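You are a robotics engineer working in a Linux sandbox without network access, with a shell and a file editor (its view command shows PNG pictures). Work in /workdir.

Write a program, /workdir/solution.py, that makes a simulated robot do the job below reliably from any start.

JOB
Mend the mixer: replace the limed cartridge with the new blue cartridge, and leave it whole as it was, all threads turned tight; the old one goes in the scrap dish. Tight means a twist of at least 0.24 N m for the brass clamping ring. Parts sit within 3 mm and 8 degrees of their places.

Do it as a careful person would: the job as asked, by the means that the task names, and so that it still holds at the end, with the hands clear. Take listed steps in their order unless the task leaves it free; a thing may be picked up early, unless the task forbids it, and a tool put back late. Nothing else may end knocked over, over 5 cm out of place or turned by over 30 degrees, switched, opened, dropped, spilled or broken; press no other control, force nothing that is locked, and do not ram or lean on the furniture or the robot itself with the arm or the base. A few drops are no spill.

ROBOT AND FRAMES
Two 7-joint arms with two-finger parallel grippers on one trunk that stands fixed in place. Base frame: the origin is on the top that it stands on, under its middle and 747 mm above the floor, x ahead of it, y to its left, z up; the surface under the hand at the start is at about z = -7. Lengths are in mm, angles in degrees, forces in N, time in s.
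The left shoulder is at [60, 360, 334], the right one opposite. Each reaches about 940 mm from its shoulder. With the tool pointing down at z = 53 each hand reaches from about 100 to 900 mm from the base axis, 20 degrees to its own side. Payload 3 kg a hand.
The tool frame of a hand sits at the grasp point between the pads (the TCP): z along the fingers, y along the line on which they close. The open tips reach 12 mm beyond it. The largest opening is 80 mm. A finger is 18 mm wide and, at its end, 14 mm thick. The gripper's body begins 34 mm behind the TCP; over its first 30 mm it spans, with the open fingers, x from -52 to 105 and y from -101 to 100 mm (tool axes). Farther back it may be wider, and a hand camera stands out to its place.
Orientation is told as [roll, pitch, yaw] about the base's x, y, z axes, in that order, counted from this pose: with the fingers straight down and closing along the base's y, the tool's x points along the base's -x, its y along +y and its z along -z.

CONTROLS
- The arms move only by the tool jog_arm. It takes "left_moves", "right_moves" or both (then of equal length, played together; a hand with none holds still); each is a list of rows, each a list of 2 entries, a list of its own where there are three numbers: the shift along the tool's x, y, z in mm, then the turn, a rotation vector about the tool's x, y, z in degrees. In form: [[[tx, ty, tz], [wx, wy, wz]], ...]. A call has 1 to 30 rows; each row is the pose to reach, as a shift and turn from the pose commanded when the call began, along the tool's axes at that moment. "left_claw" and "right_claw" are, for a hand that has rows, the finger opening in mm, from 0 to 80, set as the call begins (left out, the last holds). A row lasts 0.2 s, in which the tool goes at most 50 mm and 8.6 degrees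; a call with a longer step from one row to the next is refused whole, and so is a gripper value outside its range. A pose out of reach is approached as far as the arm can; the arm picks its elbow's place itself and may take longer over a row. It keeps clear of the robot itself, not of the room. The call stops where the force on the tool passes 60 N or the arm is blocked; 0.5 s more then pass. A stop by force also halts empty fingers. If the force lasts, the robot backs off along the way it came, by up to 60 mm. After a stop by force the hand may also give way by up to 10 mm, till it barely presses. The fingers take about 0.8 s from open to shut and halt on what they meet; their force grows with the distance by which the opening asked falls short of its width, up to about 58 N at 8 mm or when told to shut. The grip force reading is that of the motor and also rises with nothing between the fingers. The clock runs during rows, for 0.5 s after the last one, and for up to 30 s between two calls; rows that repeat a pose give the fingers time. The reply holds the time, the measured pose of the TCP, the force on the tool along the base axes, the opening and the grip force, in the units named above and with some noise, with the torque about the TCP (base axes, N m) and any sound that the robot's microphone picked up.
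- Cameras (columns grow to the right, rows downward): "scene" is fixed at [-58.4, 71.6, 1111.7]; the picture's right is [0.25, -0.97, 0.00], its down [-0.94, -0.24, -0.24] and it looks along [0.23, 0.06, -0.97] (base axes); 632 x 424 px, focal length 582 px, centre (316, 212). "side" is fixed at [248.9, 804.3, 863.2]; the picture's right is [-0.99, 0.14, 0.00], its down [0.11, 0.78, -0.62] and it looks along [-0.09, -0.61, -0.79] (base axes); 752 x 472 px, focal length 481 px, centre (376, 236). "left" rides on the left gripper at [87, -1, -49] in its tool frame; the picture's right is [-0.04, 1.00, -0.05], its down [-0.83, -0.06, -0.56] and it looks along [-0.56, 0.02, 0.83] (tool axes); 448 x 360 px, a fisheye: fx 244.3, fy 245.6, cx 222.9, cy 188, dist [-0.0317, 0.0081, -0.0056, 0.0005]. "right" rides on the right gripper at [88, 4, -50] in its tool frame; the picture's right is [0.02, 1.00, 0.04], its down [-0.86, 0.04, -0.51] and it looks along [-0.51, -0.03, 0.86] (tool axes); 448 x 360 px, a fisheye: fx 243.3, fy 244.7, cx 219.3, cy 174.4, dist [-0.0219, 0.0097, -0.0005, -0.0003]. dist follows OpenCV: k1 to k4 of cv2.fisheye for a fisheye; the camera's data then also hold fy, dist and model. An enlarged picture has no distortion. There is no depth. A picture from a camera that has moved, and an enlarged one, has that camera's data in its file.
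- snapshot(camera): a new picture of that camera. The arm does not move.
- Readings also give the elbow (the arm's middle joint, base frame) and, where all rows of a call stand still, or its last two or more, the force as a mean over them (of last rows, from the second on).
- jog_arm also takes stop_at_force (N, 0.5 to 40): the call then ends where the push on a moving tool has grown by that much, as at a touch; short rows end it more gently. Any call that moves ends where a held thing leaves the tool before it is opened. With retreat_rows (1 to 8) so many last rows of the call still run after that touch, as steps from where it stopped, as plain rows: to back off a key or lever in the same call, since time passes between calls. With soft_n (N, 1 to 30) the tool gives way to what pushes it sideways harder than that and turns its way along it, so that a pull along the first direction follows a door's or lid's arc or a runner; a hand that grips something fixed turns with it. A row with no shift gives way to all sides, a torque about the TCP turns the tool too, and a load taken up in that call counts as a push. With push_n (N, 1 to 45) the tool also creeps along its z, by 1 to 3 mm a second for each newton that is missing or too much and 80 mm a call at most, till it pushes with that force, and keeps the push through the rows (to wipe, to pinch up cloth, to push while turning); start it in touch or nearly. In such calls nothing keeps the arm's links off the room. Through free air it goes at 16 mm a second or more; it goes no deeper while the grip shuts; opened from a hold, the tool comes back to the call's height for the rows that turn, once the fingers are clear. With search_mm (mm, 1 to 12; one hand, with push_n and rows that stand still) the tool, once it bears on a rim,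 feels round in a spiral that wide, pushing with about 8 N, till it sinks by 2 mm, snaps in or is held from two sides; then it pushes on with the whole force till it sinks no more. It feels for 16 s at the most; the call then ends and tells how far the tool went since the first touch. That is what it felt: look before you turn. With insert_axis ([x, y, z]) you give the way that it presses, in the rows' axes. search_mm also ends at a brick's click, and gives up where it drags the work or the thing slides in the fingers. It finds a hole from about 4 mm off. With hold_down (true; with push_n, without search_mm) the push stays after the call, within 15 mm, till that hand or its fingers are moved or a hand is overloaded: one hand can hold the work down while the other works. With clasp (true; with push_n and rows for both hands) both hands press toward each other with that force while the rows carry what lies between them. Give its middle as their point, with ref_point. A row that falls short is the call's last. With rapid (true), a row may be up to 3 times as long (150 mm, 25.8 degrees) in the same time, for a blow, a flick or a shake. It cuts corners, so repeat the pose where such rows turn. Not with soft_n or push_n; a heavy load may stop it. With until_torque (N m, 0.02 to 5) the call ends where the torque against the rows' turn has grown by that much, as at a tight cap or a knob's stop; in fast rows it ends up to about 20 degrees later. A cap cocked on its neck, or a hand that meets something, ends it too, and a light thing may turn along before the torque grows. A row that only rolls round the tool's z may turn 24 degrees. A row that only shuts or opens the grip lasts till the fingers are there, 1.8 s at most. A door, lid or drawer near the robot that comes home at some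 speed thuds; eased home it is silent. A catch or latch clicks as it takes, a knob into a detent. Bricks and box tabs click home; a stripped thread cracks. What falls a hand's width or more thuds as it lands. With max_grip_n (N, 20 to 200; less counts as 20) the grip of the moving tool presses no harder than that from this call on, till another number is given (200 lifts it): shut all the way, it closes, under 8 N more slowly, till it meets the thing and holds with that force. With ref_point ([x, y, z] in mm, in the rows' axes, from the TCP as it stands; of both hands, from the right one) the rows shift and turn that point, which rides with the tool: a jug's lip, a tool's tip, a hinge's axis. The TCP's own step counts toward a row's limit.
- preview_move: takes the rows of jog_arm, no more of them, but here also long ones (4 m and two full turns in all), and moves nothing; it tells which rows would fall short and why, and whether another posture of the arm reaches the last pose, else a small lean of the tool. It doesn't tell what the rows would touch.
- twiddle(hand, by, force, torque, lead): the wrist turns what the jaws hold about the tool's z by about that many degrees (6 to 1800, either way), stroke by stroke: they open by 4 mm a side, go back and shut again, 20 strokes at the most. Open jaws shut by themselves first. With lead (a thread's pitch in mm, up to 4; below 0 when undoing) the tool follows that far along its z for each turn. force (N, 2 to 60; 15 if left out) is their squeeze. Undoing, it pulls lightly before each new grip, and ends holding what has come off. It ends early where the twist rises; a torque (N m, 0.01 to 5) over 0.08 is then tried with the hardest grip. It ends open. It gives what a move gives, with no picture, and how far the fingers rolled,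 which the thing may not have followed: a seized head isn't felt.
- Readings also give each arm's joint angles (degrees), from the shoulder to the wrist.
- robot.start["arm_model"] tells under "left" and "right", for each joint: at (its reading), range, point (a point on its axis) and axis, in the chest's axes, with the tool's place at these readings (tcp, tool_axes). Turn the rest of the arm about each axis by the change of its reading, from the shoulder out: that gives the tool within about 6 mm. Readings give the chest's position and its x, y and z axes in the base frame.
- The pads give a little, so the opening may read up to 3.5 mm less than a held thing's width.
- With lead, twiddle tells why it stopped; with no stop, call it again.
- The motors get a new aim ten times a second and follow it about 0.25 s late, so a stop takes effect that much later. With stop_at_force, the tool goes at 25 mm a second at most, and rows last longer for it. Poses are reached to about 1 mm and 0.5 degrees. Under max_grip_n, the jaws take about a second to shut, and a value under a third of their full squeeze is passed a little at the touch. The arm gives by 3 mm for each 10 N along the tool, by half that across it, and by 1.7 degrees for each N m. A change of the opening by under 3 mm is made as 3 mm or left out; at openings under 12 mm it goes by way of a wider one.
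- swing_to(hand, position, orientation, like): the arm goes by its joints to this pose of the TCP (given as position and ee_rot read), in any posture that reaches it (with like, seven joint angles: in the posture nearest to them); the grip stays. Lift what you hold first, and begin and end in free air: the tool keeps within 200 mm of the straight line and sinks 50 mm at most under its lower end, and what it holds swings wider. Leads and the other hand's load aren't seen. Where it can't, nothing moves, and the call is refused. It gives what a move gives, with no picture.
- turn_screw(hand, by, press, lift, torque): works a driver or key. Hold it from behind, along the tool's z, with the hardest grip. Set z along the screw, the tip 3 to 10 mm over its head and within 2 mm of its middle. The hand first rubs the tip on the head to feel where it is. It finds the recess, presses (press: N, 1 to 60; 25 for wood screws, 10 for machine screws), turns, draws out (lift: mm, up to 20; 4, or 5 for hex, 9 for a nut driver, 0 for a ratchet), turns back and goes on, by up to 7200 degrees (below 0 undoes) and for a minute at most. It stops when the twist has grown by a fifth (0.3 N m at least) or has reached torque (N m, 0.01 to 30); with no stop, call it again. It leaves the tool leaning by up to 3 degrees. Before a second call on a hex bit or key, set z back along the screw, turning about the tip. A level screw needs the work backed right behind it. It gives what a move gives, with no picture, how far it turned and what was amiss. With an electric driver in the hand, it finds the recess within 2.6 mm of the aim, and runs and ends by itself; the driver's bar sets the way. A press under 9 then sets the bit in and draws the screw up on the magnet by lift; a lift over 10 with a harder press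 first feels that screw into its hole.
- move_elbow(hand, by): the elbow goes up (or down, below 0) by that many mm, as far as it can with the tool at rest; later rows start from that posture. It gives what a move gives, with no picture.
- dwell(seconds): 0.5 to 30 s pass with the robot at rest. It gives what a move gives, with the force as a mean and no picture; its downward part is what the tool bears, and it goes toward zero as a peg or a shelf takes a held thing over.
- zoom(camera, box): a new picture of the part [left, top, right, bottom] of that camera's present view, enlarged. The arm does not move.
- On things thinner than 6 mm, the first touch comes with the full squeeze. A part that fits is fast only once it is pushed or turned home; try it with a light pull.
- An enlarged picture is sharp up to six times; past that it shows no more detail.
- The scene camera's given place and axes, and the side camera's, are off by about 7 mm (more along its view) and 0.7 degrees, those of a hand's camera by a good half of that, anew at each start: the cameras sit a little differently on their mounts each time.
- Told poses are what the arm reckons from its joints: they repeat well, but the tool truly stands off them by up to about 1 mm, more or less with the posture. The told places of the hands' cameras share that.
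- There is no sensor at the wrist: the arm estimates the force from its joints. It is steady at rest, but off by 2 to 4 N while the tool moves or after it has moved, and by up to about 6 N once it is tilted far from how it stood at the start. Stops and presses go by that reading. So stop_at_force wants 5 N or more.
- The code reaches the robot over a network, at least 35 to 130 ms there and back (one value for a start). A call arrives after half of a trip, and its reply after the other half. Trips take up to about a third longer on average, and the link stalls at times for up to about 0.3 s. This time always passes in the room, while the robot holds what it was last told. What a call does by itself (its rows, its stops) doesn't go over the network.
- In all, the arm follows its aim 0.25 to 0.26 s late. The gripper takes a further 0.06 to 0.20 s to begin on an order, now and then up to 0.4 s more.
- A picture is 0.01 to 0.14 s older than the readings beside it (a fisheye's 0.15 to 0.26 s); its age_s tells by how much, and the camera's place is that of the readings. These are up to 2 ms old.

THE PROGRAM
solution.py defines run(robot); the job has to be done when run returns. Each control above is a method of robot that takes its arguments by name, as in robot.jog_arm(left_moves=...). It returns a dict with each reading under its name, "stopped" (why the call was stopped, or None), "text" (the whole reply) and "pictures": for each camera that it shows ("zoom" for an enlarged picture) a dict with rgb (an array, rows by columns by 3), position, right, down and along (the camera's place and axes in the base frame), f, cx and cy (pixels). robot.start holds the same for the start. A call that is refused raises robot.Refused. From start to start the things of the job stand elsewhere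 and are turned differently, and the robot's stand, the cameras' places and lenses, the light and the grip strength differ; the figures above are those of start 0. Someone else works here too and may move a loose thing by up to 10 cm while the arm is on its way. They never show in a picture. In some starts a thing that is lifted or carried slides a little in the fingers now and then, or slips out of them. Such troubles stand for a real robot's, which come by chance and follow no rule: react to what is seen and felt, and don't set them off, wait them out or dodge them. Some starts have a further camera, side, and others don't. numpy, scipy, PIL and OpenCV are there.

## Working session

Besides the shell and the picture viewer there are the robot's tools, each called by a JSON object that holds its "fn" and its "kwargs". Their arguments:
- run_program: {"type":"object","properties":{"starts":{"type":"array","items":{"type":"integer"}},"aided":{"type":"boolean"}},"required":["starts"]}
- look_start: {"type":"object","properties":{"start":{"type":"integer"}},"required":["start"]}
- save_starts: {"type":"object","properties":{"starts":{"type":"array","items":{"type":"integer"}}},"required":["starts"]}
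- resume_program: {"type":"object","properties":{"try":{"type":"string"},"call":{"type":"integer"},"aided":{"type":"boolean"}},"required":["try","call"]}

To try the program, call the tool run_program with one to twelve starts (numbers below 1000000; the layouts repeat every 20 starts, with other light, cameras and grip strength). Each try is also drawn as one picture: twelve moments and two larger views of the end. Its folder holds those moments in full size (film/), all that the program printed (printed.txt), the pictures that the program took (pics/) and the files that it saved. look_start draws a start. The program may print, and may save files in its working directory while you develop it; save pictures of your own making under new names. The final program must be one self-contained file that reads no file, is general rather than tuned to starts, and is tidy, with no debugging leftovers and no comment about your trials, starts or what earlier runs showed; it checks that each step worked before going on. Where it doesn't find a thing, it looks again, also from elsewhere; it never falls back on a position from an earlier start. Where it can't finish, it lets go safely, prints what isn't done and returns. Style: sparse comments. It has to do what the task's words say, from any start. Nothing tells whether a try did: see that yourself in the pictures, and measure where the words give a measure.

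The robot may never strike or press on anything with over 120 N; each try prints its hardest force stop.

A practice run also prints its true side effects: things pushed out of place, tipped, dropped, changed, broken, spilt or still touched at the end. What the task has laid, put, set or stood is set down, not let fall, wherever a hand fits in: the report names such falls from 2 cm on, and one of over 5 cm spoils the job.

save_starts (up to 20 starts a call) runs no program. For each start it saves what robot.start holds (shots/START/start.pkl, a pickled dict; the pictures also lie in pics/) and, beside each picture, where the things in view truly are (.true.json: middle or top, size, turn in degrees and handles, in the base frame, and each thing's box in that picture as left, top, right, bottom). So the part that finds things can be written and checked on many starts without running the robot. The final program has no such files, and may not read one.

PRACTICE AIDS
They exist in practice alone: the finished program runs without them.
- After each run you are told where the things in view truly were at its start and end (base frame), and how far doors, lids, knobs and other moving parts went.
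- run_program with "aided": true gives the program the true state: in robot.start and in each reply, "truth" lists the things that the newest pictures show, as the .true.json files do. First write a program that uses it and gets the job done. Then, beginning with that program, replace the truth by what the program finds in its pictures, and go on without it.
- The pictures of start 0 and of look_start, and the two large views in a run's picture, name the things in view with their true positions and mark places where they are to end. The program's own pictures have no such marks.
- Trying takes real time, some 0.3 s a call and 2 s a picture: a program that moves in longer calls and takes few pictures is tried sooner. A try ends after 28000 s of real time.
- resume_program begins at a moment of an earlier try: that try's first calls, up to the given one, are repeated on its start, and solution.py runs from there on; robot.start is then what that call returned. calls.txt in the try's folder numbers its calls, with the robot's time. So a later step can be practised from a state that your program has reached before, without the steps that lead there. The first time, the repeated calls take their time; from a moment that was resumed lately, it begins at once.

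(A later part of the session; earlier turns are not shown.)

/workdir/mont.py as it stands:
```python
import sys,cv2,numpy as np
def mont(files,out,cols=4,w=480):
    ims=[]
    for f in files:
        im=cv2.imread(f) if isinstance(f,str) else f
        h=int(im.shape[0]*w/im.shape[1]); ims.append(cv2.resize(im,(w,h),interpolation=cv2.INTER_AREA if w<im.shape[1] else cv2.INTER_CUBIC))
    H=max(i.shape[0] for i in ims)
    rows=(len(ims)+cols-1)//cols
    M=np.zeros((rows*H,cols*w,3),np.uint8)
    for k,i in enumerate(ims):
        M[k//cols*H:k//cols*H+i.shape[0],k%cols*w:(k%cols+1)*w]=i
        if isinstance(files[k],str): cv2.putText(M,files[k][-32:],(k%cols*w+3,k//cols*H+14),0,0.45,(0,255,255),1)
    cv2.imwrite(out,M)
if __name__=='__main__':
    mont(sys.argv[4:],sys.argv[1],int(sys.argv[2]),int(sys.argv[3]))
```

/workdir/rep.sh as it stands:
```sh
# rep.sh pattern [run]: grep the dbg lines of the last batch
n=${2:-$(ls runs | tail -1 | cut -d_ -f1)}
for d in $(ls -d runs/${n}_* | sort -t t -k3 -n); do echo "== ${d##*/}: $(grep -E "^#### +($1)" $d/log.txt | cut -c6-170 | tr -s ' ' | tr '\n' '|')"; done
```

```bash
cd /workdir && cat src/d_shapes.py src/e_bench.py src/f_scene.py
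```

```text
class Shape:
    """A turned part: its outer profile from the foot up and the circles that show as edges, as (radius, height)."""

    def __init__(self, profile, rims):
        self.profile, self.rims = np.array(profile, float), np.array(rims, float)
        self.radius, self.height = self.profile.max(0)

    def scaled(self, scale):
        return Shape(self.profile * scale, self.rims * scale)

    def outline(self, foot, axis, eye):
        """Points on the edges that are seen from eye, and the direction across the edge at each."""
        eye_h = (eye - foot) @ axis
        eye_r = length(eye - foot - eye_h * axis)
        front = unit(eye - foot - eye_h * axis)
        local_eye = np.array([eye_r, 0.0, eye_h])
        points, normals = [], []

        def add_circle(r, h, faces=None):
            angle = np.linspace(0, 2 * np.pi, int(14 + 1.6 * r), endpoint=False)
            if faces is not None:
                facing = [out * (eye_r * np.cos(angle) - r) + up * (eye_h - h) for up, out in faces]
                angle = angle[facing[0] * facing[1] < 0]
            radial = np.column_stack([np.cos(angle), np.sin(angle), 0 * angle])
            points.append(r * radial + h * UP)
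            normals.append(unit(np.cross(np.cross(UP, radial), local_eye - points[-1])))

        slopes = unit(np.diff(self.profile, axis=0)) * [-1, 1]
        for r, h in self.rims:
            add_circle(r, h)
        for k, (r, h) in enumerate(self.profile[1:-1]):
            if length(self.rims - (r, h)).min() > 1:
                add_circle(r, h, slopes[k:k + 2])
        for a, b, (up, out) in zip(self.profile, self.profile[1:], slopes):
            cos = (out * a[0] - up * (eye_h - a[1])) / (out * eye_r + 1e-9)
            if abs(cos) < 1:
                count = int(np.ceil(length(b - a) / 2.5))
                r, h = (a + (np.arange(count)[:, None] + 0.5) / count * (b - a)).T
                for sin in np.sqrt(1 - cos ** 2) * np.array([1, -1]):
                    points.append(np.column_stack([r * cos, r * sin, h]))
                    normals.append(np.tile([out * cos, out * sin, up], (count, 1)))
        points, normals = np.vstack(points), np.vstack(normals)
        rays = points[:, None] + unit(local_eye - points)[:, None] * np.geomspace(1, 80, 24)[:, None]
        wall = np.interp(rays[..., 2], self.profile[:, 1], self.profile[:, 0], left=0, right=0)
        seen = (length(rays[..., :2]) > wall - 0.25).all(1)
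        frame = np.array([front, np.cross(axis, front), axis])
        return foot + points[seen] @ frame, normals[seen] @ frame


HUB = Shape([(20, 0), (20, 25.2), (19.4, 26.2), (18, 26.6)], [(20, 0), (20, 20), (19.6, 25.9)])
SHROUD = Shape([(25.3, 0), (25.3, 12), (24.5, 16.3), (22.5, 20), (19, 22.8), (15, 24), (11.2, 24.3)],
               [(25.3, 0), (11.2, 24.3)])
RING = Shape([(21.5, 0), (21.5, 13.3)], [(21.5, 0), (21.3, 13.3), (9.7, 13.3)])
CARTRIDGE = Shape([(13, 0), (13, 37), (9, 37.1), (9, 45.5), (4.5, 45.6), (4.5, 75.6), (3.4, 76.6)],
                  [(13, 0), (13, 4), (13, 37), (9, 45.5), (4.5, 45.7), (3.4, 76.6)])
NECK = Shape([(25.3, -14), (25.3, 0), (17, 0.1), (17, 9.5)], [(25.3, 0), (17, 9.5), (13.7, 9.5)])


def edge_maps(view, point, slack):
    """For eight directions, how clear an edge lies across that direction within slack mm of each pixel."""
    scale = view.pixels_per_mm(point)
    image = np.sqrt(view.smoothed(point, 0.3))
    gain = max(0.3 * scale, 0.8) / 8
    gx, gy = (cv2.Sobel(image, cv2.CV_32F, *order) * gain for order in ((1, 0), (0, 1)))
    slope = np.array([length(gx * np.cos(a) + gy * np.sin(a)) for a in np.arange(8) * np.pi / 8], np.float32)
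    edge = np.maximum(slope - 1.5 * np.roll(slope, 4, 0), 0)
    edge /= edge + 0.2
    size = max(1, round(slack * scale))
    disc = cv2.getStructuringElement(cv2.MORPH_ELLIPSE, (size | 1, size | 1))
    near = np.array([cv2.GaussianBlur(cv2.dilate(e, disc), (0, 0), size / 3) for e in edge])
    return near - 0.5 * np.array([cv2.blur(e, (6 * size + 9, 6 * size + 9)) for e in near])


def match(view, maps, shape, feet, axis):
    """How well the picture's edges bear out the shape at each of some feet that lie near each other."""
    middle = feet.mean(0)
    points, normals = shape.outline(middle, axis, view.eye)
    along = view.project(points + 0.1 * np.cross(normals, unit(points - view.eye))) - view.project(points)
    bins = np.round(np.arctan2(along[:, 0], -along[:, 1]) * 8 / np.pi).astype(int) % 8
    uv = view.project(points + (feet - middle)[:, None])
    seen = view.inside(uv)
    u, v = np.moveaxis(np.round(uv * seen[..., None]).astype(int), -1, 0)
    return (maps[bins, v, u] * seen).mean(1)


def refine(views, shape, foot, axis, shifts, tilts=(), floor=-np.inf):
    """Pull the outline onto the pictures' edges; shifts and tilts are the likely errors of the pose, as vectors.

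    Returns foot, axis and the share of the outline that lies on an edge.
    """
    shifts, tilts = np.reshape(shifts, (-1, 3)), np.radians(np.reshape(tilts, (-1, 3)))
    images = [np.sqrt(view.smoothed(foot, 0.2)) for view in views]
    middle = foot + axis * shape.height / 2
    x = np.zeros(len(shifts) + len(tilts))
    for span in np.geomspace(3.0, 1.0, 6):
        jacobian, offset, weight = [], [], []
        ticks = np.linspace(-1.5 * span, 1.5 * span, 41)
        for view, image in zip(views, images):
            points, normals = shape.outline(middle - axis * shape.height / 2, axis, view.eye)
            seen = view.inside(view.project(points)) & ~view.behind_hand(points) & (points[:, 2] > floor)
            points, normals = points[seen], normals[seen]
            if len(points) < 12:
                continue
            lines = points[:, None] + normals[:, None] * ticks[:, None]
            gap = normals[:, None] * max(0.35, 1.2 / view.pixels_per_mm(foot))
            aside = 0.6 * np.cross(normals, unit(points - view.eye))[:, None]
            step = length(sum(view.sample(lines + k * aside + gap, image)[0] - view.sample(lines + k * aside - gap, image)[0]
                              for k in (-1, 0, 1))) / 3
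            peak = np.pad((step[:, 1:-1] > step[:, 2:]) & (step[:, 1:-1] >= step[:, :-2]), ((0, 0), (1, 1)))
            clear = peak * step ** 2 / (step ** 2 + 0.3 ** 2 + 0.15 * step.max(1, keepdims=True) ** 2)
            best = (clear * np.exp(-0.5 * (ticks / span) ** 2)).argmax(1)
            offset.append(ticks[best])
            weight.append(clear[np.arange(len(best)), best])
            jacobian.append(np.hstack([normals @ shifts.T, np.cross(points - middle, normals) @ tilts.T]))
        if not offset:
            return foot, axis, 0.0
        jacobian, offset, weight = np.vstack(jacobian), np.concatenate(offset), np.concatenate(weight)
        change = np.zeros(len(x))
        for _ in range(4):
            trust = 6.0 * weight / (1 + ((offset - jacobian @ change) / (0.35 * span)) ** 2) ** 2
            change = np.linalg.solve(jacobian.T * trust @ jacobian + np.eye(len(x)), jacobian.T @ (trust * offset) - x)
        x += change
        middle = middle + change[:len(shifts)] @ shifts
        axis = turn(np.degrees(change[len(shifts):] @ tilts)) @ axis
    support = np.mean(weight * np.exp(-0.5 * ((offset - jacobian @ change) / 0.3) ** 2))
    return middle - axis * shape.height / 2, axis, float(support)


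def find_shape(views, shape, place, level, floor):
    """The best pose of a shape near a place, as foot, axis and support; standing on the table is tried first."""
    best = (place, UP, 0.0)
    if place[2] < level + 70:
        feet = grid(at_height(place, level), 30, 3).reshape(-1, 3)
        scores = sum(match(view, edge_maps(view, place, 3), shape, feet, UP) for view in views)
        best = refine(views, shape, feet[scores.argmax()], UP, np.diag([5, 5, 1.0]))
        flipped = refine(views, shape, best[0] + shape.height * UP, -UP, np.diag([5, 5, 1.0]))
        if best[2] > max(0.42, flipped[2]):
            return best
    maps = [edge_maps(view, place, 5) for view in views]
    middles = np.vstack([grid(at_height(place, z), 32, 4).reshape(-1, 3)
                         for z in np.arange(max(level + 6, place[2] - 32), place[2] + 25, 4)])
    guesses = []
    for tilt in range(0, 181, 18):
        for bearing in np.linspace(0, 360, 1 + int(23 * np.sin(np.radians(tilt))), endpoint=False):
            axis = turn(tilt * toward(bearing)) @ UP
            feet = middles - axis * shape.height / 2
            lowest = feet[:, 2] + (shape.profile @ [-length(axis[:2]), axis[2]]).min()
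            feet = feet[(lowest > level - 3) & ((lowest < level + 28) | (place[2] > level + 70))]
            if len(feet):
                scores = sum(match(view, edges, shape, feet, axis) for view, edges in zip(views, maps))
                guesses.append((scores.max(), feet[scores.argmax()], axis))
    for _, foot, axis in sorted(guesses, key=lambda g: -g[0])[:10]:
        for _ in range(2):
            foot, axis, support = refine(views, shape, foot, axis, 5 * np.eye(3), 10 * np.eye(3), floor)
        if support > best[2] + 0.02:
            best = foot, axis, support
    return best


def find_held(view, shape, foot, axes):
    """Foot and axes of a part between the fingers, and how far its outline is from where it should be."""
    p, R = view.tool
    shifts = R.T * [[2.0], [0.3], [2.0]]
    best = refine([view], shape, foot, axes[:, 2], shifts, 4 * R[:, 1])
    maps, guesses = edge_maps(view, p, 2), []
    for angle in range(-24, 25, 4):
        tip = turn(angle * R[:, 1])
        feet = p + tip @ (foot - p) + grid(np.zeros(3), 10, 2).reshape(-1, 3)[:, [0, 2, 1]] @ R.T
        scores = match(view, maps, shape, feet, tip @ axes[:, 2])
        guesses.append((scores.max(), feet[scores.argmax()], tip @ axes[:, 2]))
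    for _, *guess in sorted(guesses, key=lambda g: -g[0])[:3]:
        fit = refine([view], shape, *guess, shifts, 4 * R[:, 1])
        if fit[2] > best[2] + 0.05:
            best = fit
    tip = turn(swing(axes[:, 2], best[1]))
    points, normals = shape.outline(foot, axes[:, 2], view.eye)
    moved = ((best[0] + (points - foot) @ tip.T - points) * normals).sum(1)
    slide = np.sqrt(np.mean(moved ** 2)) if best[2] > 0.33 else 0.0
    dbg('  hold', round(shape.radius), (best[0] + tip @ (p - foot) - p) @ R, round(rotvec_of(tip) @ R[:, 1], 1), round(best[2], 2), round(slide, 1))
    return best[0], tip @ axes, slide


def tints(view, points, blur):
    """Red and blue against green, as logarithms, and which of the points are in sight."""
    rgb, seen = view.sample(points, view.smoothed(points.mean((0, 1)), blur))
    logs = np.log(rgb + 5.0)
    return logs[..., ::2] - logs[..., 1:2], seen & ~view.behind_hand(points)


def wood_tint(view, level):
    tint, seen = tints(view, grid((320, -30, level), 230, 6), 2)
    return np.median(tint[seen], 0)


def find_blue(views, level):
    """Places of small blue things on the table, the likeliest first."""
    points = grid((300, 0, level + 25), 420, 3)
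    votes, counts = 0.0, 0.5
    for view in views:
        tint, seen = tints(view, points, 2)
        blue = np.maximum(tint[..., 1] - tint[..., 0], 0).astype(np.float32)
        spot = cv2.morphologyEx(cv2.blur(blue, (7, 7)), cv2.MORPH_TOPHAT, np.ones((17, 17)))
        votes, counts = votes + cv2.blur(spot, (3, 3)) * seen, counts + seen
    return peaks(votes / counts, points, level)


def find_changes(before, after, level, known):
    """Places away from the known ones where the table has changed, the likeliest first."""
    points = grid((300, 0, level + 14), 420, 3)
    changes = []
    for pair in zip(before, after):
        plans = [view.sample(points, np.log(view.smoothed(points[0, 0], 1) + 15)) for view in pair]
        change = plans[1][0] - plans[0][0]
        change = length(change - cv2.blur(change, (41, 41)))
        changes.append(cv2.blur(change * plans[1][1] * ~pair[1].behind_hand(points), (9, 9)))
    votes = np.median(changes, 0) + 0.3 * np.max(changes, 0)
    for place in known:
        votes[length((points - place)[..., :2]) < 34] = 0
    return peaks(votes, points, level)


def peaks(votes, points, level):
    places = []
    while len(places) < 6 and votes.max() > 0.1:
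        places.append(at_height(points[np.unravel_index(votes.argmax(), votes.shape)], level))
        votes = votes * (length((points - places[-1])[..., :2]) > 45)
    return places


def find_dish(view, level):
    """Middle of the red dish, or None."""
    points = grid((300, 0, level + 18), 450, 3)
    tint, seen = tints(view, points, 2)
    redness = seen * (tint[..., 0] - wood_tint(view, level)[0])
    for least in (0.3, 0.2, 0.45):
        red = cv2.morphologyEx((redness > least).astype(np.uint8), cv2.MORPH_OPEN, np.ones((3, 3)))
        for contour in cv2.findContours(red, cv2.RETR_EXTERNAL, cv2.CHAIN_APPROX_SIMPLE)[0]:
            middle, sides, _ = cv2.minAreaRect(contour)
            short, long = 3 * np.sort(sides)
            if 82 < short < 120 and 110 < long < 155 and 9 * cv2.contourArea(contour) > 0.75 * short * long:
                return at_height(points[0, 0, :2] + 3 * np.array(middle), level)
    return None


def find_lug(views, foot, axes, scale):
    """Angle of a cartridge's white lug about its axis, from axes' x, and how clearly it shows."""
    angles = np.radians(np.arange(360.0))[:, None]
    radial = np.cos(angles) * axes[:, 0] + np.sin(angles) * axes[:, 1]
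    aside = np.cross(axes[:, 2], radial)
    total, weights = 0.0, 0.05
    for view in views:
        white = np.log(view.smoothed(foot, 0.3).min(-1) + 20)

        def patch(out, across):
            spots = [foot + scale * (r * radial + a * aside + h * axes[:, 2]) for r in out for a in across for h in (31, 33, 35)]
            return view.sample(np.stack(spots, 1), white)[0].mean(1)

        contrast = patch((14, 15.3), (-1.8, -0.9, 0, 0.9, 1.8)) - patch((13.5,), (-4.5, -3.5, 3.5, 4.5))
        facing = np.maximum(radial @ unit(view.eye - foot), 0) ** 2
        total, weights = total + facing * contrast, weights + facing
    score = total / weights
    near = wrap(np.arange(360.0) - score.argmax())
    crest = np.maximum(score - 0.6 * score.max(), 0) * (np.abs(near) < 15) + 1e-9
    return score.argmax() + crest @ near / crest.sum(), score.max()


class Bench:
    """Where the table top is bare."""
    CELL = 5.0

    def __init__(self, views, level):
        self.points = grid((300, 0, level), 500, self.CELL)
        bare = 0
        for view in views:
            tint, seen = tints(view, self.points, 3)
            bare = bare + (seen & (length(tint - wood_tint(view, level)) < 0.125))
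        taken = cv2.morphologyEx((bare < 2).astype(np.uint8), cv2.MORPH_OPEN, np.ones((3, 3)))
        self.taken = cv2.morphologyEx(taken, cv2.MORPH_CLOSE, np.ones((5, 5))) > 0

    def distance_to(self, cells):
        return self.CELL * cv2.distanceTransform((~cells).astype(np.uint8), cv2.DIST_L2, 5)

    def distance_from(self, place):
        return length((self.points - place)[..., :2])

    def forget(self, place, radius):
        self.taken &= self.distance_from(place) > radius

    def occupy(self, place, radius):
        self.taken |= self.distance_from(place) < radius

    def obstacles(self):
        """Points on what stands about, taken to be the taller the wider it is."""
        height = np.minimum(30 + 3 * self.distance_to(~self.taken), 300)
        tops = self.points + height[..., None] * UP
        return tops[::3, ::3][self.taken[::3, ::3]]


@dataclass(eq=False)
class Part:
    """A part of the mixer. Its axes: x to the handle or lug, z from the foot up."""
    name: str
    shape: Shape
    seat: np.ndarray
    grip: float
    width: float
    foot: np.ndarray
    axes: np.ndarray
    fitted: bool = True

    @property
    def middle(self):
        return self.foot + self.axes[:, 2] * self.shape.height / 2

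    @property
    def tilt(self):
        return length(swing(UP, self.axes[:, 2]))


def upright(front):
    return turn(front * UP)


def tool_pose(hold, foot, axes):
    """Where the tool is when a part stands at foot and axes; hold is the tool's pose in the part's frame."""
    return foot + axes @ hold[0], axes @ hold[1]


def box_distance(points, low, high):
    return length(np.maximum(0, np.maximum(np.array(low) - points, points - high))).min()


def column(foot, radius, height):
    return [foot + radius * toward(a) + z * UP for a in range(0, 360, 30) for z in np.arange(height, 0, -25)]


class Scene:
    """What is known of the mixer, its parts and the table."""
    # Heights over the table in the whole mixer, at scale 1.
    CAP, STEM_TOP, NECK_TOP = 168.0, 159.5, 118.5

    def __init__(self, cap, front, scale, arms):
        self.front, self.scale = front, scale
        self.level = cap[2] - self.CAP * scale
        self.base = at_height(cap, self.level)
        self.bench = self.dish = None

        def part(name, shape, seat, grip, width):
            seat = self.over_base(seat)
            return Part(name, shape.scaled(scale), seat, grip, width * scale, seat, upright(front))

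        deepest = self.STEM_TOP * scale - PALM + 2
        self.lever = part('lever', HUB, 141, 16 * scale, 40.2)
        self.shroud = part('shroud', SHROUD, 109, max(deepest - 109 * scale, TIPS + 2.5), 50.2)
        self.ring = part('ring', RING, 111, max(deepest - 111 * scale, TIPS + 2.5), 42.9)
        self.old = part('limed cartridge', CARTRIDGE, 83, 46 * scale + TIPS + 3, 9.1)
        self.new = part('blue cartridge', CARTRIDGE, 83, 46 * scale + TIPS + 3, 9.1)
        self.new.fitted = False
        self.parts = [self.lever, self.shroud, self.ring, self.old, self.new]
        spout = [self.over_base(100) + scale * out * toward(front) for out in range(40, 130, 20)]
        mast = column(np.zeros(3), 30, 600) + column(np.zeros(3), 62, 115)
        self.fixtures = np.vstack([spout, column(self.base, 25 * scale, 110 * scale), self.plate(), mast,
                                   *(column(arm.shoulder, 70, 400) for arm in arms)])

    def over_base(self, height):
        return self.base + height * self.scale * UP

    def plate(self):
        corners = [(x, y, 0) for x in range(-45, 46, 15) for y in range(-66, 67, 22)]
        return self.over_base(22) + self.scale * np.array(corners) @ upright(self.front).T

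    def on_mixer(self, place):
        return length((place - self.base)[:2]) < 28 and place[2] > self.level + 70

    def obstacles(self, but=None):
        points = [self.fixtures, self.bench.obstacles(), column(self.dish, 58, 22)]
        for part in self.parts:
            if part is not but:
                local = [r * toward(a) + h * UP for r, h in part.shape.profile for a in range(0, 360, 60)]
                if part is self.lever:
                    local += [self.scale * np.array([out, 0, 27]) for out in (40, 55, 70, 88)]
                points.append(part.foot + np.array(local) @ part.axes.T)
        return np.vstack(points)

    def clearance(self, arm, p, R, opening, obstacles):
        """The least distance from hand and wrist to the obstacle points and the table."""
        local, inner, outer = (obstacles - p) @ R, opening / 2, opening / 2 + 22
        body = [((-45, -101, -200), (40, 101, -PALM)), ((0, -35, -110), (108, 35, -PALM))]
        fingers = [((-10, inner, -PALM), (10, outer, TIPS)), ((-10, -outer, -PALM), (10, -inner, TIPS))]
        lowest = p[2] + min(np.minimum(R[2] * low, R[2] * high).sum() for low, high in body)
        wrist = p - 207 * R[:, 2] + 88 * unit(np.cross(np.cross(R[:, 2], (arm.shoulder - p) * [1, 1, 0]), R[:, 2]))
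        forearm = wrist + 85 * toward(heading(wrist - arm.shoulder) + 90)
        return min(lowest - self.level + 10, *(length(obstacles - joint).min() - 55 for joint in (wrist, forearm)),
                   *(box_distance(local, *box) for box in body), *(2 * box_distance(local, *box) for box in fingers))

    def strain(self, arm, p, R, opening, obstacles):
        """How unfit a pose of the hand is: near to things, to the wrist's limits or to the limits of reach."""
        if self.on_mixer(p):
            obstacles = obstacles[length((obstacles - self.base)[:, :2]) > 135]
        reach = length((p - 207 * R[:, 2] - arm.shoulder)[:2])
        return (max(0, 25 - self.clearance(arm, p, R, opening, obstacles)) ** 2 / 4
                + max(0, abs(arm.polar(p, R)[3]) - 110) + max(0, 300 - reach, reach - 700) / 2)

    def free_spot(self, part, arm):
        """A place on the bare table with room for the hand, near the mixer."""
        bench = self.bench
        reach = bench.distance_from(arm.shoulder)
        wide = cv2.morphologyEx(bench.taken.astype(np.uint8), cv2.MORPH_OPEN, np.ones((9, 9))) > 0
        lacks = [50 - bench.distance_to(bench.taken), 130 - bench.distance_to(wide), 340 - reach, reach - 660,
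                 250 - bench.points[..., 0]]
        things = [(self.base, 165), (self.dish, 135)]
        things += [(other.foot, 135 if other.shape.height > 50 else 95) for other in self.parts if other is not part]
        if part is self.lever:
            things += [(place - 70 * toward(self.front), gap - 25) for place, gap in things]
        else:
            things.append((self.lever.foot + 70 * self.lever.axes[:, 0], 90))
        lacks += [gap - bench.distance_from(place) for place, gap in things]
        cost = bench.distance_from(self.base) + 8 * np.maximum(lacks, 0).sum(0)
        return bench.points[np.unravel_index(cost.argmin(), cost.shape)]
```

```bash
cd /workdir && cat src/g_eyes.py src/h_hands.py
```

```text
class Eyes:
    """Moves the hand about and finds things with its camera."""

    def __init__(self, robot):
        self.robot = robot
        self.arm, self.helper = Arm(robot, 'right'), Arm(robot, 'left')
        self.scene = self.first_views = None
        self.held = self.hold = None

    @staticmethod
    def park(arm):
        arm.go(np.array([400.0, 450.0 * arm.side, 480.0]), down(0), over=460)

    def travel(self, p, R, claw=None, within=3.0):
        """Moves the hand, high enough to pass over everything on the way."""
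        arm, scene, obstacles = self.arm, self.scene, self.scene.obstacles(self.held)
        obstacles = obstacles[obstacles[:, 2] < 310]

        def blocked(q, Q):
            if self.held:
                local = (obstacles - q) @ Q @ self.hold[1].T + self.hold[0]
                r = self.held.shape.radius
                if box_distance(local, (-r, -r, 0), (4.5 * r if self.held is scene.lever else r, r, self.held.shape.height)) < 12:
                    return True
            return scene.clearance(arm, q, Q, max(claw or 0, arm.width), obstacles) < 15 or length(obstacles - q).min() < 35

        over = max(p[2], arm.p[2])
        while over < 380 and any(blocked(*pose) for pose in arm.route(p, R, over, 15) if pose[0][2] > over - 1):
            over += 15
        arm.go(p, R, over, claw, 25.0 if self.held else 40.0, within)

    def overviews(self):
        """Wide pictures of the table from three places."""
        for place, yaw in (((240, -120, 430), 20), ((400, -40, 420), 10), ((300, 170, 420), 55)):
            self.arm.go(np.array(place, float), down(yaw, 22), over=400, claw=None if self.held else 80)
            yield self.arm.snapshot()

    def scene_view(self):
        return View(self.robot.snapshot(camera='scene')['pictures']['scene'])

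    def survey(self):
        for arm in (self.helper, self.arm):
            self.park(arm)
        middle, fixed = np.array([270.0, 60.0, 155.0]), self.scene_view()
        found = [find_marks(View(enlarge(self.robot, 'scene', fixed, middle, 500)), middle, 260)]
        views = []
        for view in self.overviews():
            views.append(view)
            if max(score for score, *_ in found) < 0.85:
                below = at_height(view.eye, middle[2])
                found.append(find_marks(self.arm.look(below, 400), below, 220))
        score, cap, _ = max(found, key=lambda f: f[0])
        if score < 0.7:
            raise Trouble('the mixer is not in sight')
        scene = Scene(*self.measure_mixer(cap), (self.arm, self.helper))
        self.first_views = [view.mounted(self.arm.mount) for view in views]
        dishes = [dish for view in views + [fixed] if (dish := find_dish(view, scene.level)) is not None]
        blues = [blue for blue in find_blue(views, scene.level) if length(blue - scene.base) > 45]
        if not dishes or not blues:
            raise Trouble('the scrap dish or the blue cartridge is not in sight')
        scene.bench, scene.dish, scene.new.foot = Bench(views + [fixed], scene.level), dishes[0], blues[0]
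        for place, radius in ((scene.base, 115), (scene.dish, 88), (scene.new.foot, 40)):
            scene.bench.forget(place, radius)
        self.scene = scene

    def measure_mixer(self, cap):
        """Finds the cap, the handle's heading, the mixer's size and the camera's true mount from the cap's marks."""
        arm, sightings, scale = self.arm, [], 1.0
        for wrist, pitch, roll, offset in ((15, 0, 0, (0, 0, 130)), (-100, 15, 0, (10, 30, 90)), (-100, 0, 0, (0, 0, 50)),
                                           (-45, 0, 15, (0, -30, 60)), (15, 0, -15, (-15, 25, 50)),
                                           (80, 15, 0, (0, 0, 45)), (80, 0, 0, (20, 40, 70)), (0, 0, 0, (0, 0, 45))):
            R = down(arm.mid_yaw(cap) + wrist, pitch, roll)
            if not arm.reaches(cap - R @ offset, R):
                continue
            arm.go(cap - R @ offset, R)
            arm.wait()
            half = 45 if len(sightings) < 2 else 15
            view = arm.look(cap, 2 * half + 30)
            score, place, front = find_marks(view, cap, half, scale)
            if score > 0.72:
                sightings.append((view, view.project(fit_marks(view, place, front, scale))))
                arm.mount, cap, front, scale, errors = solve_mount(arm.told_mount, sightings, place, front)
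        if len(sightings) < 5 or errors.max() > 1.0:
            arm.mount = arm.told_mount
            raise Trouble("the mixer's place cannot be measured")
        arm.go(cap + (TIPS + 8) * UP, down(arm.mid_yaw(cap)), claw=0)
        if arm.shift(-14 * UP, 1.0, stop_at_force=6):
            raise Trouble("the mixer's cap cannot be felt")
        felt = at_height(cap, arm.p[2] - TIPS)
        arm.shift(40 * UP)
        dbg('cap0', cap, round(scale, 3), 'felt', round(felt[2], 1))
        arm.mount, cap, front, scale, errors = solve_mount(arm.told_mount, sightings, felt, front, 0.2)
        dbg('cap', cap, round(front, 1), round(scale, 3), errors.max().round(2), len(sightings))
        return cap, front, scale

    def look_round(self, point, count, size, but=None):
        """Pictures of a point from several sides."""
        arm, obstacles = self.arm, self.scene.obstacles(but)
        options = []
        for bearing in range(0, 360, 30):
            sight = unit(0.62 * toward(bearing) + UP)
            screened = length(np.cross(obstacles - point, sight))[(obstacles - point) @ sight > 10].min(initial=99)
            for askew, pitch in ((0, 0), (0, 20), (40, 10), (-40, 10)):
                R = down(bearing + 180 + askew, pitch)
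                p = point + 240 * sight - R @ arm.mount[0]
                cost = self.scene.strain(arm, p, R, 80, obstacles) + 2 * max(0, 35 - screened) + (abs(askew) + pitch) / 8
                options.append((cost + abs(arm.polar(p, R)[3] - arm.polar(*arm.aim)[3]) / 30, bearing, p, R))
        views, bearings, apart = [], [], 120 if count > 2 else 90
        for _ in range(20):
            options.sort(key=lambda o: o[0] + sum(max(0, apart - abs(wrap(o[1] - b))) for b in bearings) / 1.5)
            _, bearing, p, R = options.pop(0)
            if arm.reaches(p, R, p[2]):
                self.travel(p, R, 80)
                views.append(arm.look(point, size))
                bearings.append(bearing)
                if len(views) == count:
                    return views
        raise Trouble(f'the camera cannot be brought to {np.round(point)}')

    def likely_places(self, part):
        """Where the part was last known, then where the table differs from how it first looked."""
        scene = self.scene
        yield part.middle
        views = list(self.overviews())
        known = [other.middle for other in scene.parts if other is not part]
        if part is not scene.lever:
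            known += [scene.lever.middle + out * scene.lever.axes[:, 0] for out in (40, 75)]
        places = find_blue(views, scene.level)[:2] if part is scene.new else []
        for place in (places + find_changes(self.first_views, views, scene.level, known))[:6]:
            yield at_height(place, scene.level + 22)
        yield scene.over_base(135)

    def locate(self, part):
        """Finds a loose part, however it lies."""
        scene = self.scene
        for place in self.likely_places(part):
            views = self.look_round(place, 3, 130, part)
            floor = scene.over_base(scene.NECK_TOP)[2] if scene.on_mixer(place) and part.shape.height > 50 else -np.inf
            foot, axis, support = find_shape(views, part.shape, place, scene.level, floor)
            dbg('locate', part.name, foot, axis, foot - part.foot, round(support, 2))
            middle = foot + axis * part.shape.height / 2
            twin = any(length(middle - other.middle) < 12 and not other.fitted for other in scene.parts if other is not part)
            if support > 0.38 and not twin:
                part.foot, part.axes = foot, self.orient(part, views, foot, axis)
                return
        raise Trouble(f'the {part.name} is not to be found')

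    def orient(self, part, views, foot, axis):
        """The axes of a part that was found; x is in the upright plane unless a lug or the marks show."""
        scene = self.scene
        axes = turn(swing(UP, axis)) @ upright(heading(axis))
        if part is scene.lever and axis[2] > 0.9:
            cap = foot + axis * part.shape.height
            return turn(swing(UP, axis)) @ upright(read_handle(views, cap, scene.scale))
        if part is scene.new and axis[2] > 0.9:
            angle, contrast = find_lug(views, foot, axes, scene.scale)
            dbg('lug', round(wrap(heading(axis) + angle + 90), 1), round(contrast, 2))
            return axes @ upright(angle)
        return axes

    def locate_dish(self):
        scene = self.scene
        for view in chain([self.arm.snapshot()], self.overviews()):
            dish = find_dish(view, scene.level)
            if dish is not None:
                dbg('dish', dish, dish - scene.dish)
                scene.dish = dish
                return
        raise Trouble('the scrap dish is not to be found')


class Hands(Eyes):
    """Takes, carries and sets down the parts."""

    def holds(self, part, leans):
        spins = (0, 180) if part is self.scene.lever or part.tilt > 25 else range(0, 360, 30)
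        for spin, lean in product(spins, leans):
            p, R = (part.grip + min(abs(lean), 30) / 12) * UP, down(spin + 180, lean)
            tool_p, tool_R = tool_pose((p, R), part.foot, part.axes)
            tips = tool_p[2] + TIPS * tool_R[2, 2] - 9 * abs(tool_R[2, 0])
            yield abs(lean) / 3 + abs(wrap(spin)) / 40, (p + max(0, self.scene.level + 2 - tips) * part.axes[2], R)

    def plan(self, part, goals, leans=(0, 25, -25, 40, 60), worst=np.inf):
        """A hold on the part that the hand can take both here and at one of the goal poses."""
        arm, scene, obstacles = self.arm, self.scene, self.scene.obstacles(part)

        def strain(hold, pose):
            return scene.strain(arm, *tool_pose(hold, *pose), part.width + 20, obstacles)

        options = []
        for cost, hold in self.holds(part, leans):
            there = sorted((strain(hold, goal), k) for k, goal in enumerate(goals))
            options.append((cost + strain(hold, (part.foot, part.axes)) + there[0][0], hold, [goals[k] for _, k in there[:3]]))
        for cost, hold, near in sorted(options, key=lambda o: o[0])[:20]:
            if (cost < worst and arm.reaches(*tool_pose(hold, part.foot, part.axes), 220)
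                    and any(arm.reaches(*tool_pose(hold, *goal), 220) for goal in near)):
                dbg('plan', part.name, round(cost), near[0][0], hold[1][:, 2])
                return hold
        raise Trouble(f'the hand cannot get at the {part.name}')

    def easiest(self, goals):
        """Of some poses for the held part, the one that suits the hand best."""
        arm, obstacles = self.arm, self.scene.obstacles(self.held)

        def cost(goal):
            pose = tool_pose(self.hold, *goal)
            roll = abs(arm.polar(*pose)[3] - arm.polar(*arm.aim)[3])
            return self.scene.strain(arm, *pose, self.held.width + 20, obstacles) + roll / 30

        for goal in sorted(goals, key=cost):
            if arm.reaches(*tool_pose(self.hold, *goal), 220):
                return goal
        raise Trouble(f'the {self.held.name} cannot be brought to its place')

    def close(self, part):
        self.arm.wait(2, 0, max_grip_n=70)
        if abs(self.arm.width - part.width) > 3:
            raise Trouble(f'the fingers have missed the {part.name}')

    def open(self, room=20):
        arm, width = self.arm, self.arm.width
        for _ in range(3):
            arm.wait(1, width + room)
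            if arm.width > min(width + room / 2, 75):
                self.held = None
                return
        raise Trouble('the fingers do not open')

    def take(self, part, hold):
        arm = self.arm
        p, R = tool_pose(hold, part.foot, part.axes)
        back = part.axes[:, 2] if part.tilt < 45 else UP
        self.travel(p + 55 * back, R, part.width + 22)
        if not part.fitted and not self.scene.on_mixer(part.middle):
            foot, _, support = refine([arm.look(part.middle, 100)], part.shape, part.foot, part.axes[:, 2], np.diag([2, 2, 0.3]))
            dbg('  still', part.name, foot - part.foot, round(support, 2))
            if support < 0.3 or length(foot - part.foot) > 2:
                raise Trouble(f'the {part.name} has moved')
        if not arm.follow(arm.route(p + 4 * back, R, step=5), stop_at_force=12):
            raise Trouble(f'something is in the way of the {part.name}')
        arm.go(p, R, within=0.5)
        self.close(part)
        self.held, self.hold = part, (part.axes.T @ (arm.p - part.foot), part.axes.T @ arm.R)

    def held_pose(self):
        axes = self.arm.R @ self.hold[1].T
        return self.arm.p - axes @ self.hold[0], axes

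    def feel_hold(self):
        if abs(self.arm.width - self.held.width) > 3 or 'left the tool' in str(self.arm.stopped):
            raise Trouble(f'the {self.held.name} has slipped from the fingers')

    def check_hold(self):
        """Looks whether the part has slid in the fingers, and allows for it; returns by how much."""
        arm, part = self.arm, self.held
        self.feel_hold()
        part.foot, part.axes = self.held_pose()
        foot, axes, slide = find_held(arm.look(part.middle, 90), part.shape, part.foot, part.axes)
        if slide > 0.8:
            part.foot, part.axes = foot, axes
            self.hold = axes.T @ (arm.p - foot), axes.T @ arm.R
        return slide

    def carry(self, foot, axes, within=3.0):
        self.travel(*tool_pose(self.hold, foot, axes), within=within)
        if self.check_hold() > 0.8:
            self.arm.go(*tool_pose(self.hold, foot, axes), step=10, within=within)

    def lower(self, foot, axes, force=7.0, slow=6.0):
        """Lowers the held part till it bears; returns how far it is above foot."""
        arm = self.arm
        p, R = tool_pose(self.hold, foot, axes)
        if arm.follow(arm.route(p + slow * UP, R, step=5), stop_at_force=force + 3):
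            arm.follow(arm.route(p - 7 * UP, R, step=1.2), stop_at_force=force)
        self.feel_hold()
        return arm.p[2] - p[2]

    def let_go(self):
        part = self.held
        part.foot, part.axes = self.held_pose()
        self.open()
        self.arm.shift(55 * UP)

    def set_down(self, goals):
        foot, axes = self.easiest(goals)
        self.carry(foot + 30 * UP, axes)
        short = self.lower(foot, axes)
        dbg('  set', round(short, 1))
        if short > 6:
            self.scene.bench.occupy(foot, 20)
            raise Trouble(f'something is under the {self.held.name}')
        self.let_go()

    def aside(self, part):
        spot = self.scene.free_spot(part, self.arm)
        return [(spot, upright(front)) for front in ([self.scene.front] if part is self.scene.lever else range(0, 360, 30))]

    def lift_clear(self):
        scene, part = self.scene, self.held
        part.fitted, rise = False, 20
        if scene.on_mixer(part.middle):
            top = scene.NECK_TOP if part in (scene.old, scene.new) else scene.STEM_TOP
            rise = scene.over_base(top)[2] + 18 - self.held_pose()[0][2]
        if not self.arm.shift(rise * UP, 8):
            raise Trouble(f'the {part.name} does not come up')
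        self.check_hold()

    def recover(self):
        """Sets down what is still held, notes where a lost part should be, and takes the hand clear."""
        arm, scene, part = self.arm, self.scene, self.held
        if part:
            part.foot, part.axes = self.held_pose()
            if not part.fitted and abs(arm.width - part.width) < 3:
                with suppress(Trouble):
                    self.lift_clear()
                    self.set_down(self.aside(part))
                    return
                part.foot, part.axes = self.held_pose()
            if not part.fitted:
                part.foot = part.seat + 10 * UP if scene.on_mixer(part.middle) else at_height(part.middle, scene.level)
                part.axes = upright(heading(part.axes[:, 0]))
        self.held = None
        if arm.width > 3:
            self.open()
        arm.shift(max(60, 240 - arm.p[2]) * UP * (arm.p[2] < 300), 20)
```

```bash
cd /workdir && cat src/i_job.py src/z_dev.py dv.py
```

```text
class Job(Hands):
    """The steps of the repair. Each can be begun again after a mishap."""
    HALF_PITCH = 0.85
    TIGHT = 0.55

    def work_loose(self):
        """Pulls upward, rocking more and more, till the held part comes."""
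        arm, start, (p, R) = self.arm, self.arm.p[2], self.arm.aim
        for pull, rock in ((4, 0), (6, 0), (6, 1.2), (6, 2.2), (7, 3.2), (7, 4.2), (8, 5)):
            sway = (0, 1, 1, 0, -1, -1, 0) if rock else (0,)
            arm.follow([(p + pull * UP + side * rock * R[:, 1], R) for side in sway])
            if 'pop' in arm.heard or arm.p[2] - start > 3:
                dbg('  loose', self.held.name, pull, rock, arm.heard)
                return
        arm.follow([(p, R)])
        raise Trouble(f'the {self.held.name} does not come off')

    def ring_pose(self, wrist, lifted):
        ring = self.scene.ring
        return ring.seat + max(ring.grip, lifted + TIPS + 2) * UP, down(self.arm.mid_yaw(ring.seat) + wrist)

    def regrip_ring(self, wrist, lifted):
        arm, ring = self.arm, self.scene.ring
        p, R = self.ring_pose(wrist, lifted)
        self.open(12)
        arm.twist(arm.polar(*arm.aim)[3] - wrist, p[2] - arm.aim[0][2], 23)
        arm.go(p, R, within=0.7)
        self.close(ring)
        self.held, self.hold = ring, (p - ring.seat - lifted * UP, down(180))

    def unscrew(self):
        """Half turns till a light pull lifts the ring."""
        arm, lead = self.arm, self.HALF_PITCH * self.scene.scale
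        lifted = self.held.foot[2] - self.held.seat[2]
        for strokes in range(13):
            start = arm.p[2]
            arm.shift(3.5 * UP)
            if arm.p[2] - start > 2.3:
                dbg('  undone', strokes)
                return
            arm.shift(-3.5 * UP)
            self.regrip_ring(-90, min(lifted + strokes * lead, 8))
            arm.twist(-180, lead)
        raise Trouble('the ring does not come off')

    def pick_up(self, part, hold):
        scene = self.scene
        self.take(part, hold)
        if scene.on_mixer(part.middle):
            if part is scene.ring:
                self.unscrew()
            else:
                self.work_loose()
        self.lift_clear()

    def put_aside(self, part):
        self.pick_up(part, self.plan(part, self.aside(part), *([(0,)] if part.fitted else [])))
        self.set_down(self.aside(part))

    def fetch(self, part, goals, leans=(0,)):
        """Picks the part up so that it can go to one of the goals, by way of a free place if need be."""
        for _ in range(3):
            if not part.fitted:
                self.locate(part)
            hold = None
            if part.tilt < 8:
                with suppress(Trouble):
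                    hold = self.plan(part, goals, leans, 70)
            if hold:
                return self.pick_up(part, hold)
            self.put_aside(part)
        raise Trouble(f'there is no good hold on the {part.name}')

    def take_off(self, part):
        if not part.fitted:
            self.locate(part)
        if self.scene.on_mixer(part.middle):
            self.put_aside(part)

    def scrap_old(self):
        scene, old = self.scene, self.scene.old

        def goals(height=4):
            return [(scene.dish + height * UP, upright(front)) for front in range(0, 360, 15)]

        for _ in range(3):
            if not old.fitted:
                self.locate(old)
                self.locate_dish()
                if length((old.middle - scene.dish)[:2]) < 25:
                    return
            self.pick_up(old, self.plan(old, goals()))
            self.carry(*self.easiest(goals(130)))
            self.locate_dish()
            self.set_down(goals())
        raise Trouble('the limed cartridge does not stay in the dish')

    def fit_new(self):
        arm, scene, new = self.arm, self.scene, self.scene.new
        axes = upright(scene.front)
        self.fetch(new, [(new.seat, axes)])
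        self.carry(scene.over_base(scene.NECK_TOP) + 15 * UP, axes, 0.5)
        short = self.lower(new.seat, axes, 15)
        dbg('  in', round(short, 1), arm.force)
        if short > 2.5:
            raise Trouble('the blue cartridge does not go in')
        self.let_go()
        new.fitted = True

    def put_on(self, part, fronts):
        """Lowers the part over the stem till it bears; returns how far it is above its seat."""
        scene = self.scene
        goals = [(part.seat, upright(front)) for front in fronts]
        self.fetch(part, goals)
        axes = self.ring_pose(90, 0)[1] @ self.hold[1].T if part is scene.ring else self.easiest(goals)[1]
        axes = upright(heading(axes[:, 0]))
        self.carry(scene.over_base(scene.STEM_TOP) + 15 * UP, axes, 0.5)
        short = self.lower(part.seat, axes, slow=11)
        dbg('  on', part.name, round(short, 1), self.arm.heard)
        if short > (11 if part is scene.ring else 4):
            raise Trouble(f'the {part.name} does not go on')
        return short

    def fit_ring(self):
        arm, ring, lead = self.arm, self.scene.ring, self.HALF_PITCH * self.scene.scale
        lifted = self.put_on(ring, range(0, 360, 30))
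        for strokes in range(12):
            if not arm.twist(180, -lead, 12, until_torque=self.TIGHT):
                break
            lifted = max(0, lifted - lead)
            self.regrip_ring(90, lifted)
        else:
            raise Trouble('the ring does not get tight')
        tq = [arm.reply['right_wrist_torque'][2]]
        for _ in range(3):
            arm.twist(3, 0, 1.5)
            tq.append(arm.reply['right_wrist_torque'][2])
        dbg('  tight', strokes, round(90 - arm.polar(*arm.aim)[3]), tq, arm.reply['right_grip_force'], arm.heard)
        self.let_go()
        ring.foot, ring.fitted = ring.seat, True

    def press_on(self, part, fronts, opening):
        """Sets a push fit on, and presses it with the fingertips till it snaps in."""
        arm = self.arm
        self.put_on(part, fronts)
        heard = arm.heard
        self.let_go()
        if 'snap' not in heard:
            top = part.seat + (part.shape.height + TIPS) * UP
            inward = unit((arm.shoulder - top) * [1, 1, 0])
            arm.go(top + 30 * UP, claw=opening)
            arm.go(top + 9 * UP)
            arm.shift(-15 * UP, 1.5, stop_at_force=6)
            heard = arm.heard
            for _ in range(12):
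                if 'snap' in heard or arm.force[2] > 48:
                    break
                arm.shift(2 * (0.17 * inward - UP), 1)
                heard = arm.heard
            dbg('  press', heard, arm.force, arm.p - top)
            arm.shift(70 * UP)
        if 'snap' not in heard:
            raise Trouble(f'the {part.name} does not snap in')
        part.foot, part.fitted = part.seat, True

    def steps(self):
        return [('find the mixer, the dish and the new cartridge', self.survey),
                ('take off the lever', lambda: self.take_off(self.scene.lever)),
                ('take off the shroud', lambda: self.take_off(self.scene.shroud)),
                ('unscrew the clamping ring', lambda: self.take_off(self.scene.ring)),
                ('put the limed cartridge in the scrap dish', self.scrap_old),
                ('put in the blue cartridge', self.fit_new),
                ('screw the clamping ring tight', self.fit_ring),
                ('put on the shroud', lambda: self.press_on(self.scene.shroud, range(0, 360, 30), 20 * self.scene.scale)),
                ('put on the lever', lambda: self.press_on(self.scene.lever, [self.scene.front], 0))]

    def attempt(self, name, step):
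        for _ in range(4):
            try:
                step()
                return True
            except (Trouble, self.robot.Refused) as trouble:
                dbg('!', f'{name}: {trouble}'[:150])
            with suppress(Trouble, self.robot.Refused):
                self.recover()
        return False


def run(robot):
    job = Job(robot)
    steps = job.steps()
    while steps and job.attempt(*steps[0]):
        steps.pop(0)
    with suppress(Trouble, robot.Refused):
        job.park(job.arm)
    dbg('TROUBLE Not done: ' + '; '.join(name for name, _ in steps[:1]) if steps else 'DONE')


# ---------------------------------------------------------------- DEV ONLY
import pickle, sys, traceback, time
np.set_printoptions(precision=1, suppress=True, linewidth=220)
DEV = dict(views=[], truth={}, log=[], n=0, t=0)
def _who():
    f = sys._getframe(2); out = []
    while f and len(out) < 4:
        if f.f_code.co_qualname.startswith(('Job.', 'Bench.', 'Hands.', 'Eyes.', 'dev_')): out.append(f.f_code.co_name)
        f = f.f_back
    return '<'.join(out)
class Spy:
    def __init__(s, robot):
        s._r = robot; s.start = robot.start; s.Refused = robot.Refused; s._note(robot.start)
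    def _note(s, r):
        ch = []
        for t in r.get('truth', []):
            t = {k: v for k, v in t.items() if k not in ('box', 'boxes')}
            if DEV['truth'].get(t['name']) != t:
                ch.append('%s %s y%s t%s z%s' % (t['name'], t.get('centre', t.get('top')), t.get('yaw'), t.get('tilt'), t.get('foot_top_z')))
            DEV['truth'][t['name']] = t
        return ch
    def __getattr__(s, name):
        def call(**kw):
            who = _who(); DEV['n'] += 1
            try: r = getattr(s._r, name)(**kw)
            except s.Refused as e:
                DEV['log'].append(f"{DEV['n']} {who} {name} REFUSED {e}"); raise
            ch = s._note(r); line = f"{DEV['n']} {who} {name}"
            hands = [h for h in ('left', 'right') if h + '_moves' in kw or kw.get('hand') == h]
            if name == 'preview_move': line += ' ' + hands[0] + ' ' + r['text'][:150].replace('\n', ' ')
            else:
                for h in hands:
                    DEV['t'] = r['time_s']
                    o = {k: (round(v, 1) if isinstance(v, float) else v) for k, v in kw.items() if 'moves' not in k}
                    line += f" {h[0]} t{r['time_s']} {o or ''} p{r[h+'_position']} {r[h+'_ee_rot']} F{r[h+'_force']} Tz{r[h+'_wrist_torque'][2]} w{r[h+'_grip_width']}/{r[h+'_grip_force']} q{np.round(r[h+'_joint angles']).astype(int).tolist()} {(r['stopped'] or '')[:100]} {r.get('heard','')}"
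            DEV['log'].append(line)
            for c in ch: DEV['log'].append('        T ' + c)
            return r
        return call
_view_init = View.__init__
def _vi(self, picture):
    _view_init(self, picture)
    if sys._getframe(1).f_code.co_name not in ('look', '__init__'):
        DEV['views'].append((_who(), DEV['n'], dict(DEV['truth']), self.__dict__))
View.__init__ = _vi
def dbg(*a):
    (print(*a) if str(a[0]).startswith(('DONE','TROUBLE','Trace','!')) else 0); DEV['log'].append('#### ' + ' '.join(map(str, a)))
_run = globals().get('dev_run', globals().get('run'))
def run(robot):
    try: _run(Spy(robot))
    except Exception: dbg(traceback.format_exc()[-1500:])
    open('log.txt', 'w').write('\n'.join(DEV['log']) + '\n')
    pickle.dump([(w, n, t, {k: d[k] for k in ('lens', 'eye', 'axes', 'tool', 'opening')}) for w, n, t, d in DEV['views']], open('views.pkl', 'wb'))
    print('calls', DEV['n'], 'time', DEV['t'])
import pickle,glob,time,sys,os
from mont import mont
for f in sorted(glob.glob('/workdir/src/[a-y]_*.py')): exec(open(f).read())
np.set_printoptions(precision=2,suppress=True,linewidth=200)
def load(d):
    out=[]
    for w,n,t,x in pickle.load(open(d+'/views.pkl','rb')):
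        v=View(x['lens']); v.__dict__.update(x); v.who,v.n,v.T=w,n,t; out.append(v)
    return out
def bgr(x): return np.ascontiguousarray(np.clip(x,0,255).astype(np.uint8)[...,::-1])
def g3(x): return bgr(np.dstack([x]*3))
```

```bash
cd /workdir && ls runs | tail -10; sh rep.sh '!|TROUBLE|DONE' 037; grep -n "passed its limit" runs/037*/log.txt | cut -c1-400
```

```text
036_start32
036_start33
037_start34
037_start35
037_start36
037_start37
037_start38
037_start39
037_start40
037_start41
== 037_start34: DONE|
== 037_start35: ! put in the blue cartridge: something is in the way of the blue cartridge|DONE|
== 037_start36: ! put the limed cartridge in the scrap dish: the limed cartridge cannot be brought to its place|DONE|
== 037_start37: ! put on the lever: the lever does not go on|! put on the lever: the hand cannot get at the lever|! put on the lever: something is in the way of the lever|! put on the lever: something is in the way of the lever|TROUBLE Not done: put on the lever|
== 037_start38: ! put the limed cartridge in the scrap dish: the limed cartridge does not come off|DONE|
== 037_start39: ! put on the lever: the lever does not go on|! put on the lever: the lever does not go on|! put on the lever: the lever does not go on|DONE|
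== 037_start40: ! put in the blue cartridge: the camera cannot be brought to [252. 156. 33.]|DONE|
== 037_start41: ! put on the shroud: the shroud does not go on|! put on the lever: the lever is not to be found|! put on the lever: the lever has moved|! put on the lever: the lever is not to be found|! put on the lever: the camera cannot be brought to [ 48. 258. 16.]|TROUBLE Not done: put on the lever|
runs/037_start36/log.txt:589:444 press_on<<lambda><attempt jog_arm r t500.2  p[293.5, 4.6, 142.5] [0.3, -0.1, -179.9] F[-1.0, -2.4, 1.0] Tz-0.07 w20.5/0.1 q[-39, -11, 100, 149, 21, 31, -138] stopped in row 3 (right hand): the force on the tool passed its limit at 60 N (the readings are from snap
runs/037_start40/log.txt:538:398 press_on<<lambda><attempt jog_arm r t504.8  p[199.5, 77.5, 180.4] [-0.5, 4.6, 12.5] F[0.2, 1.3, 0.0] Tz0.09 w0.0/0.2 q[7, 1, 64, 143, 4, 40, 56] stopped in row 3 (right hand): the force on the tool passed its limit at 241 N (the readings are fro snap
```

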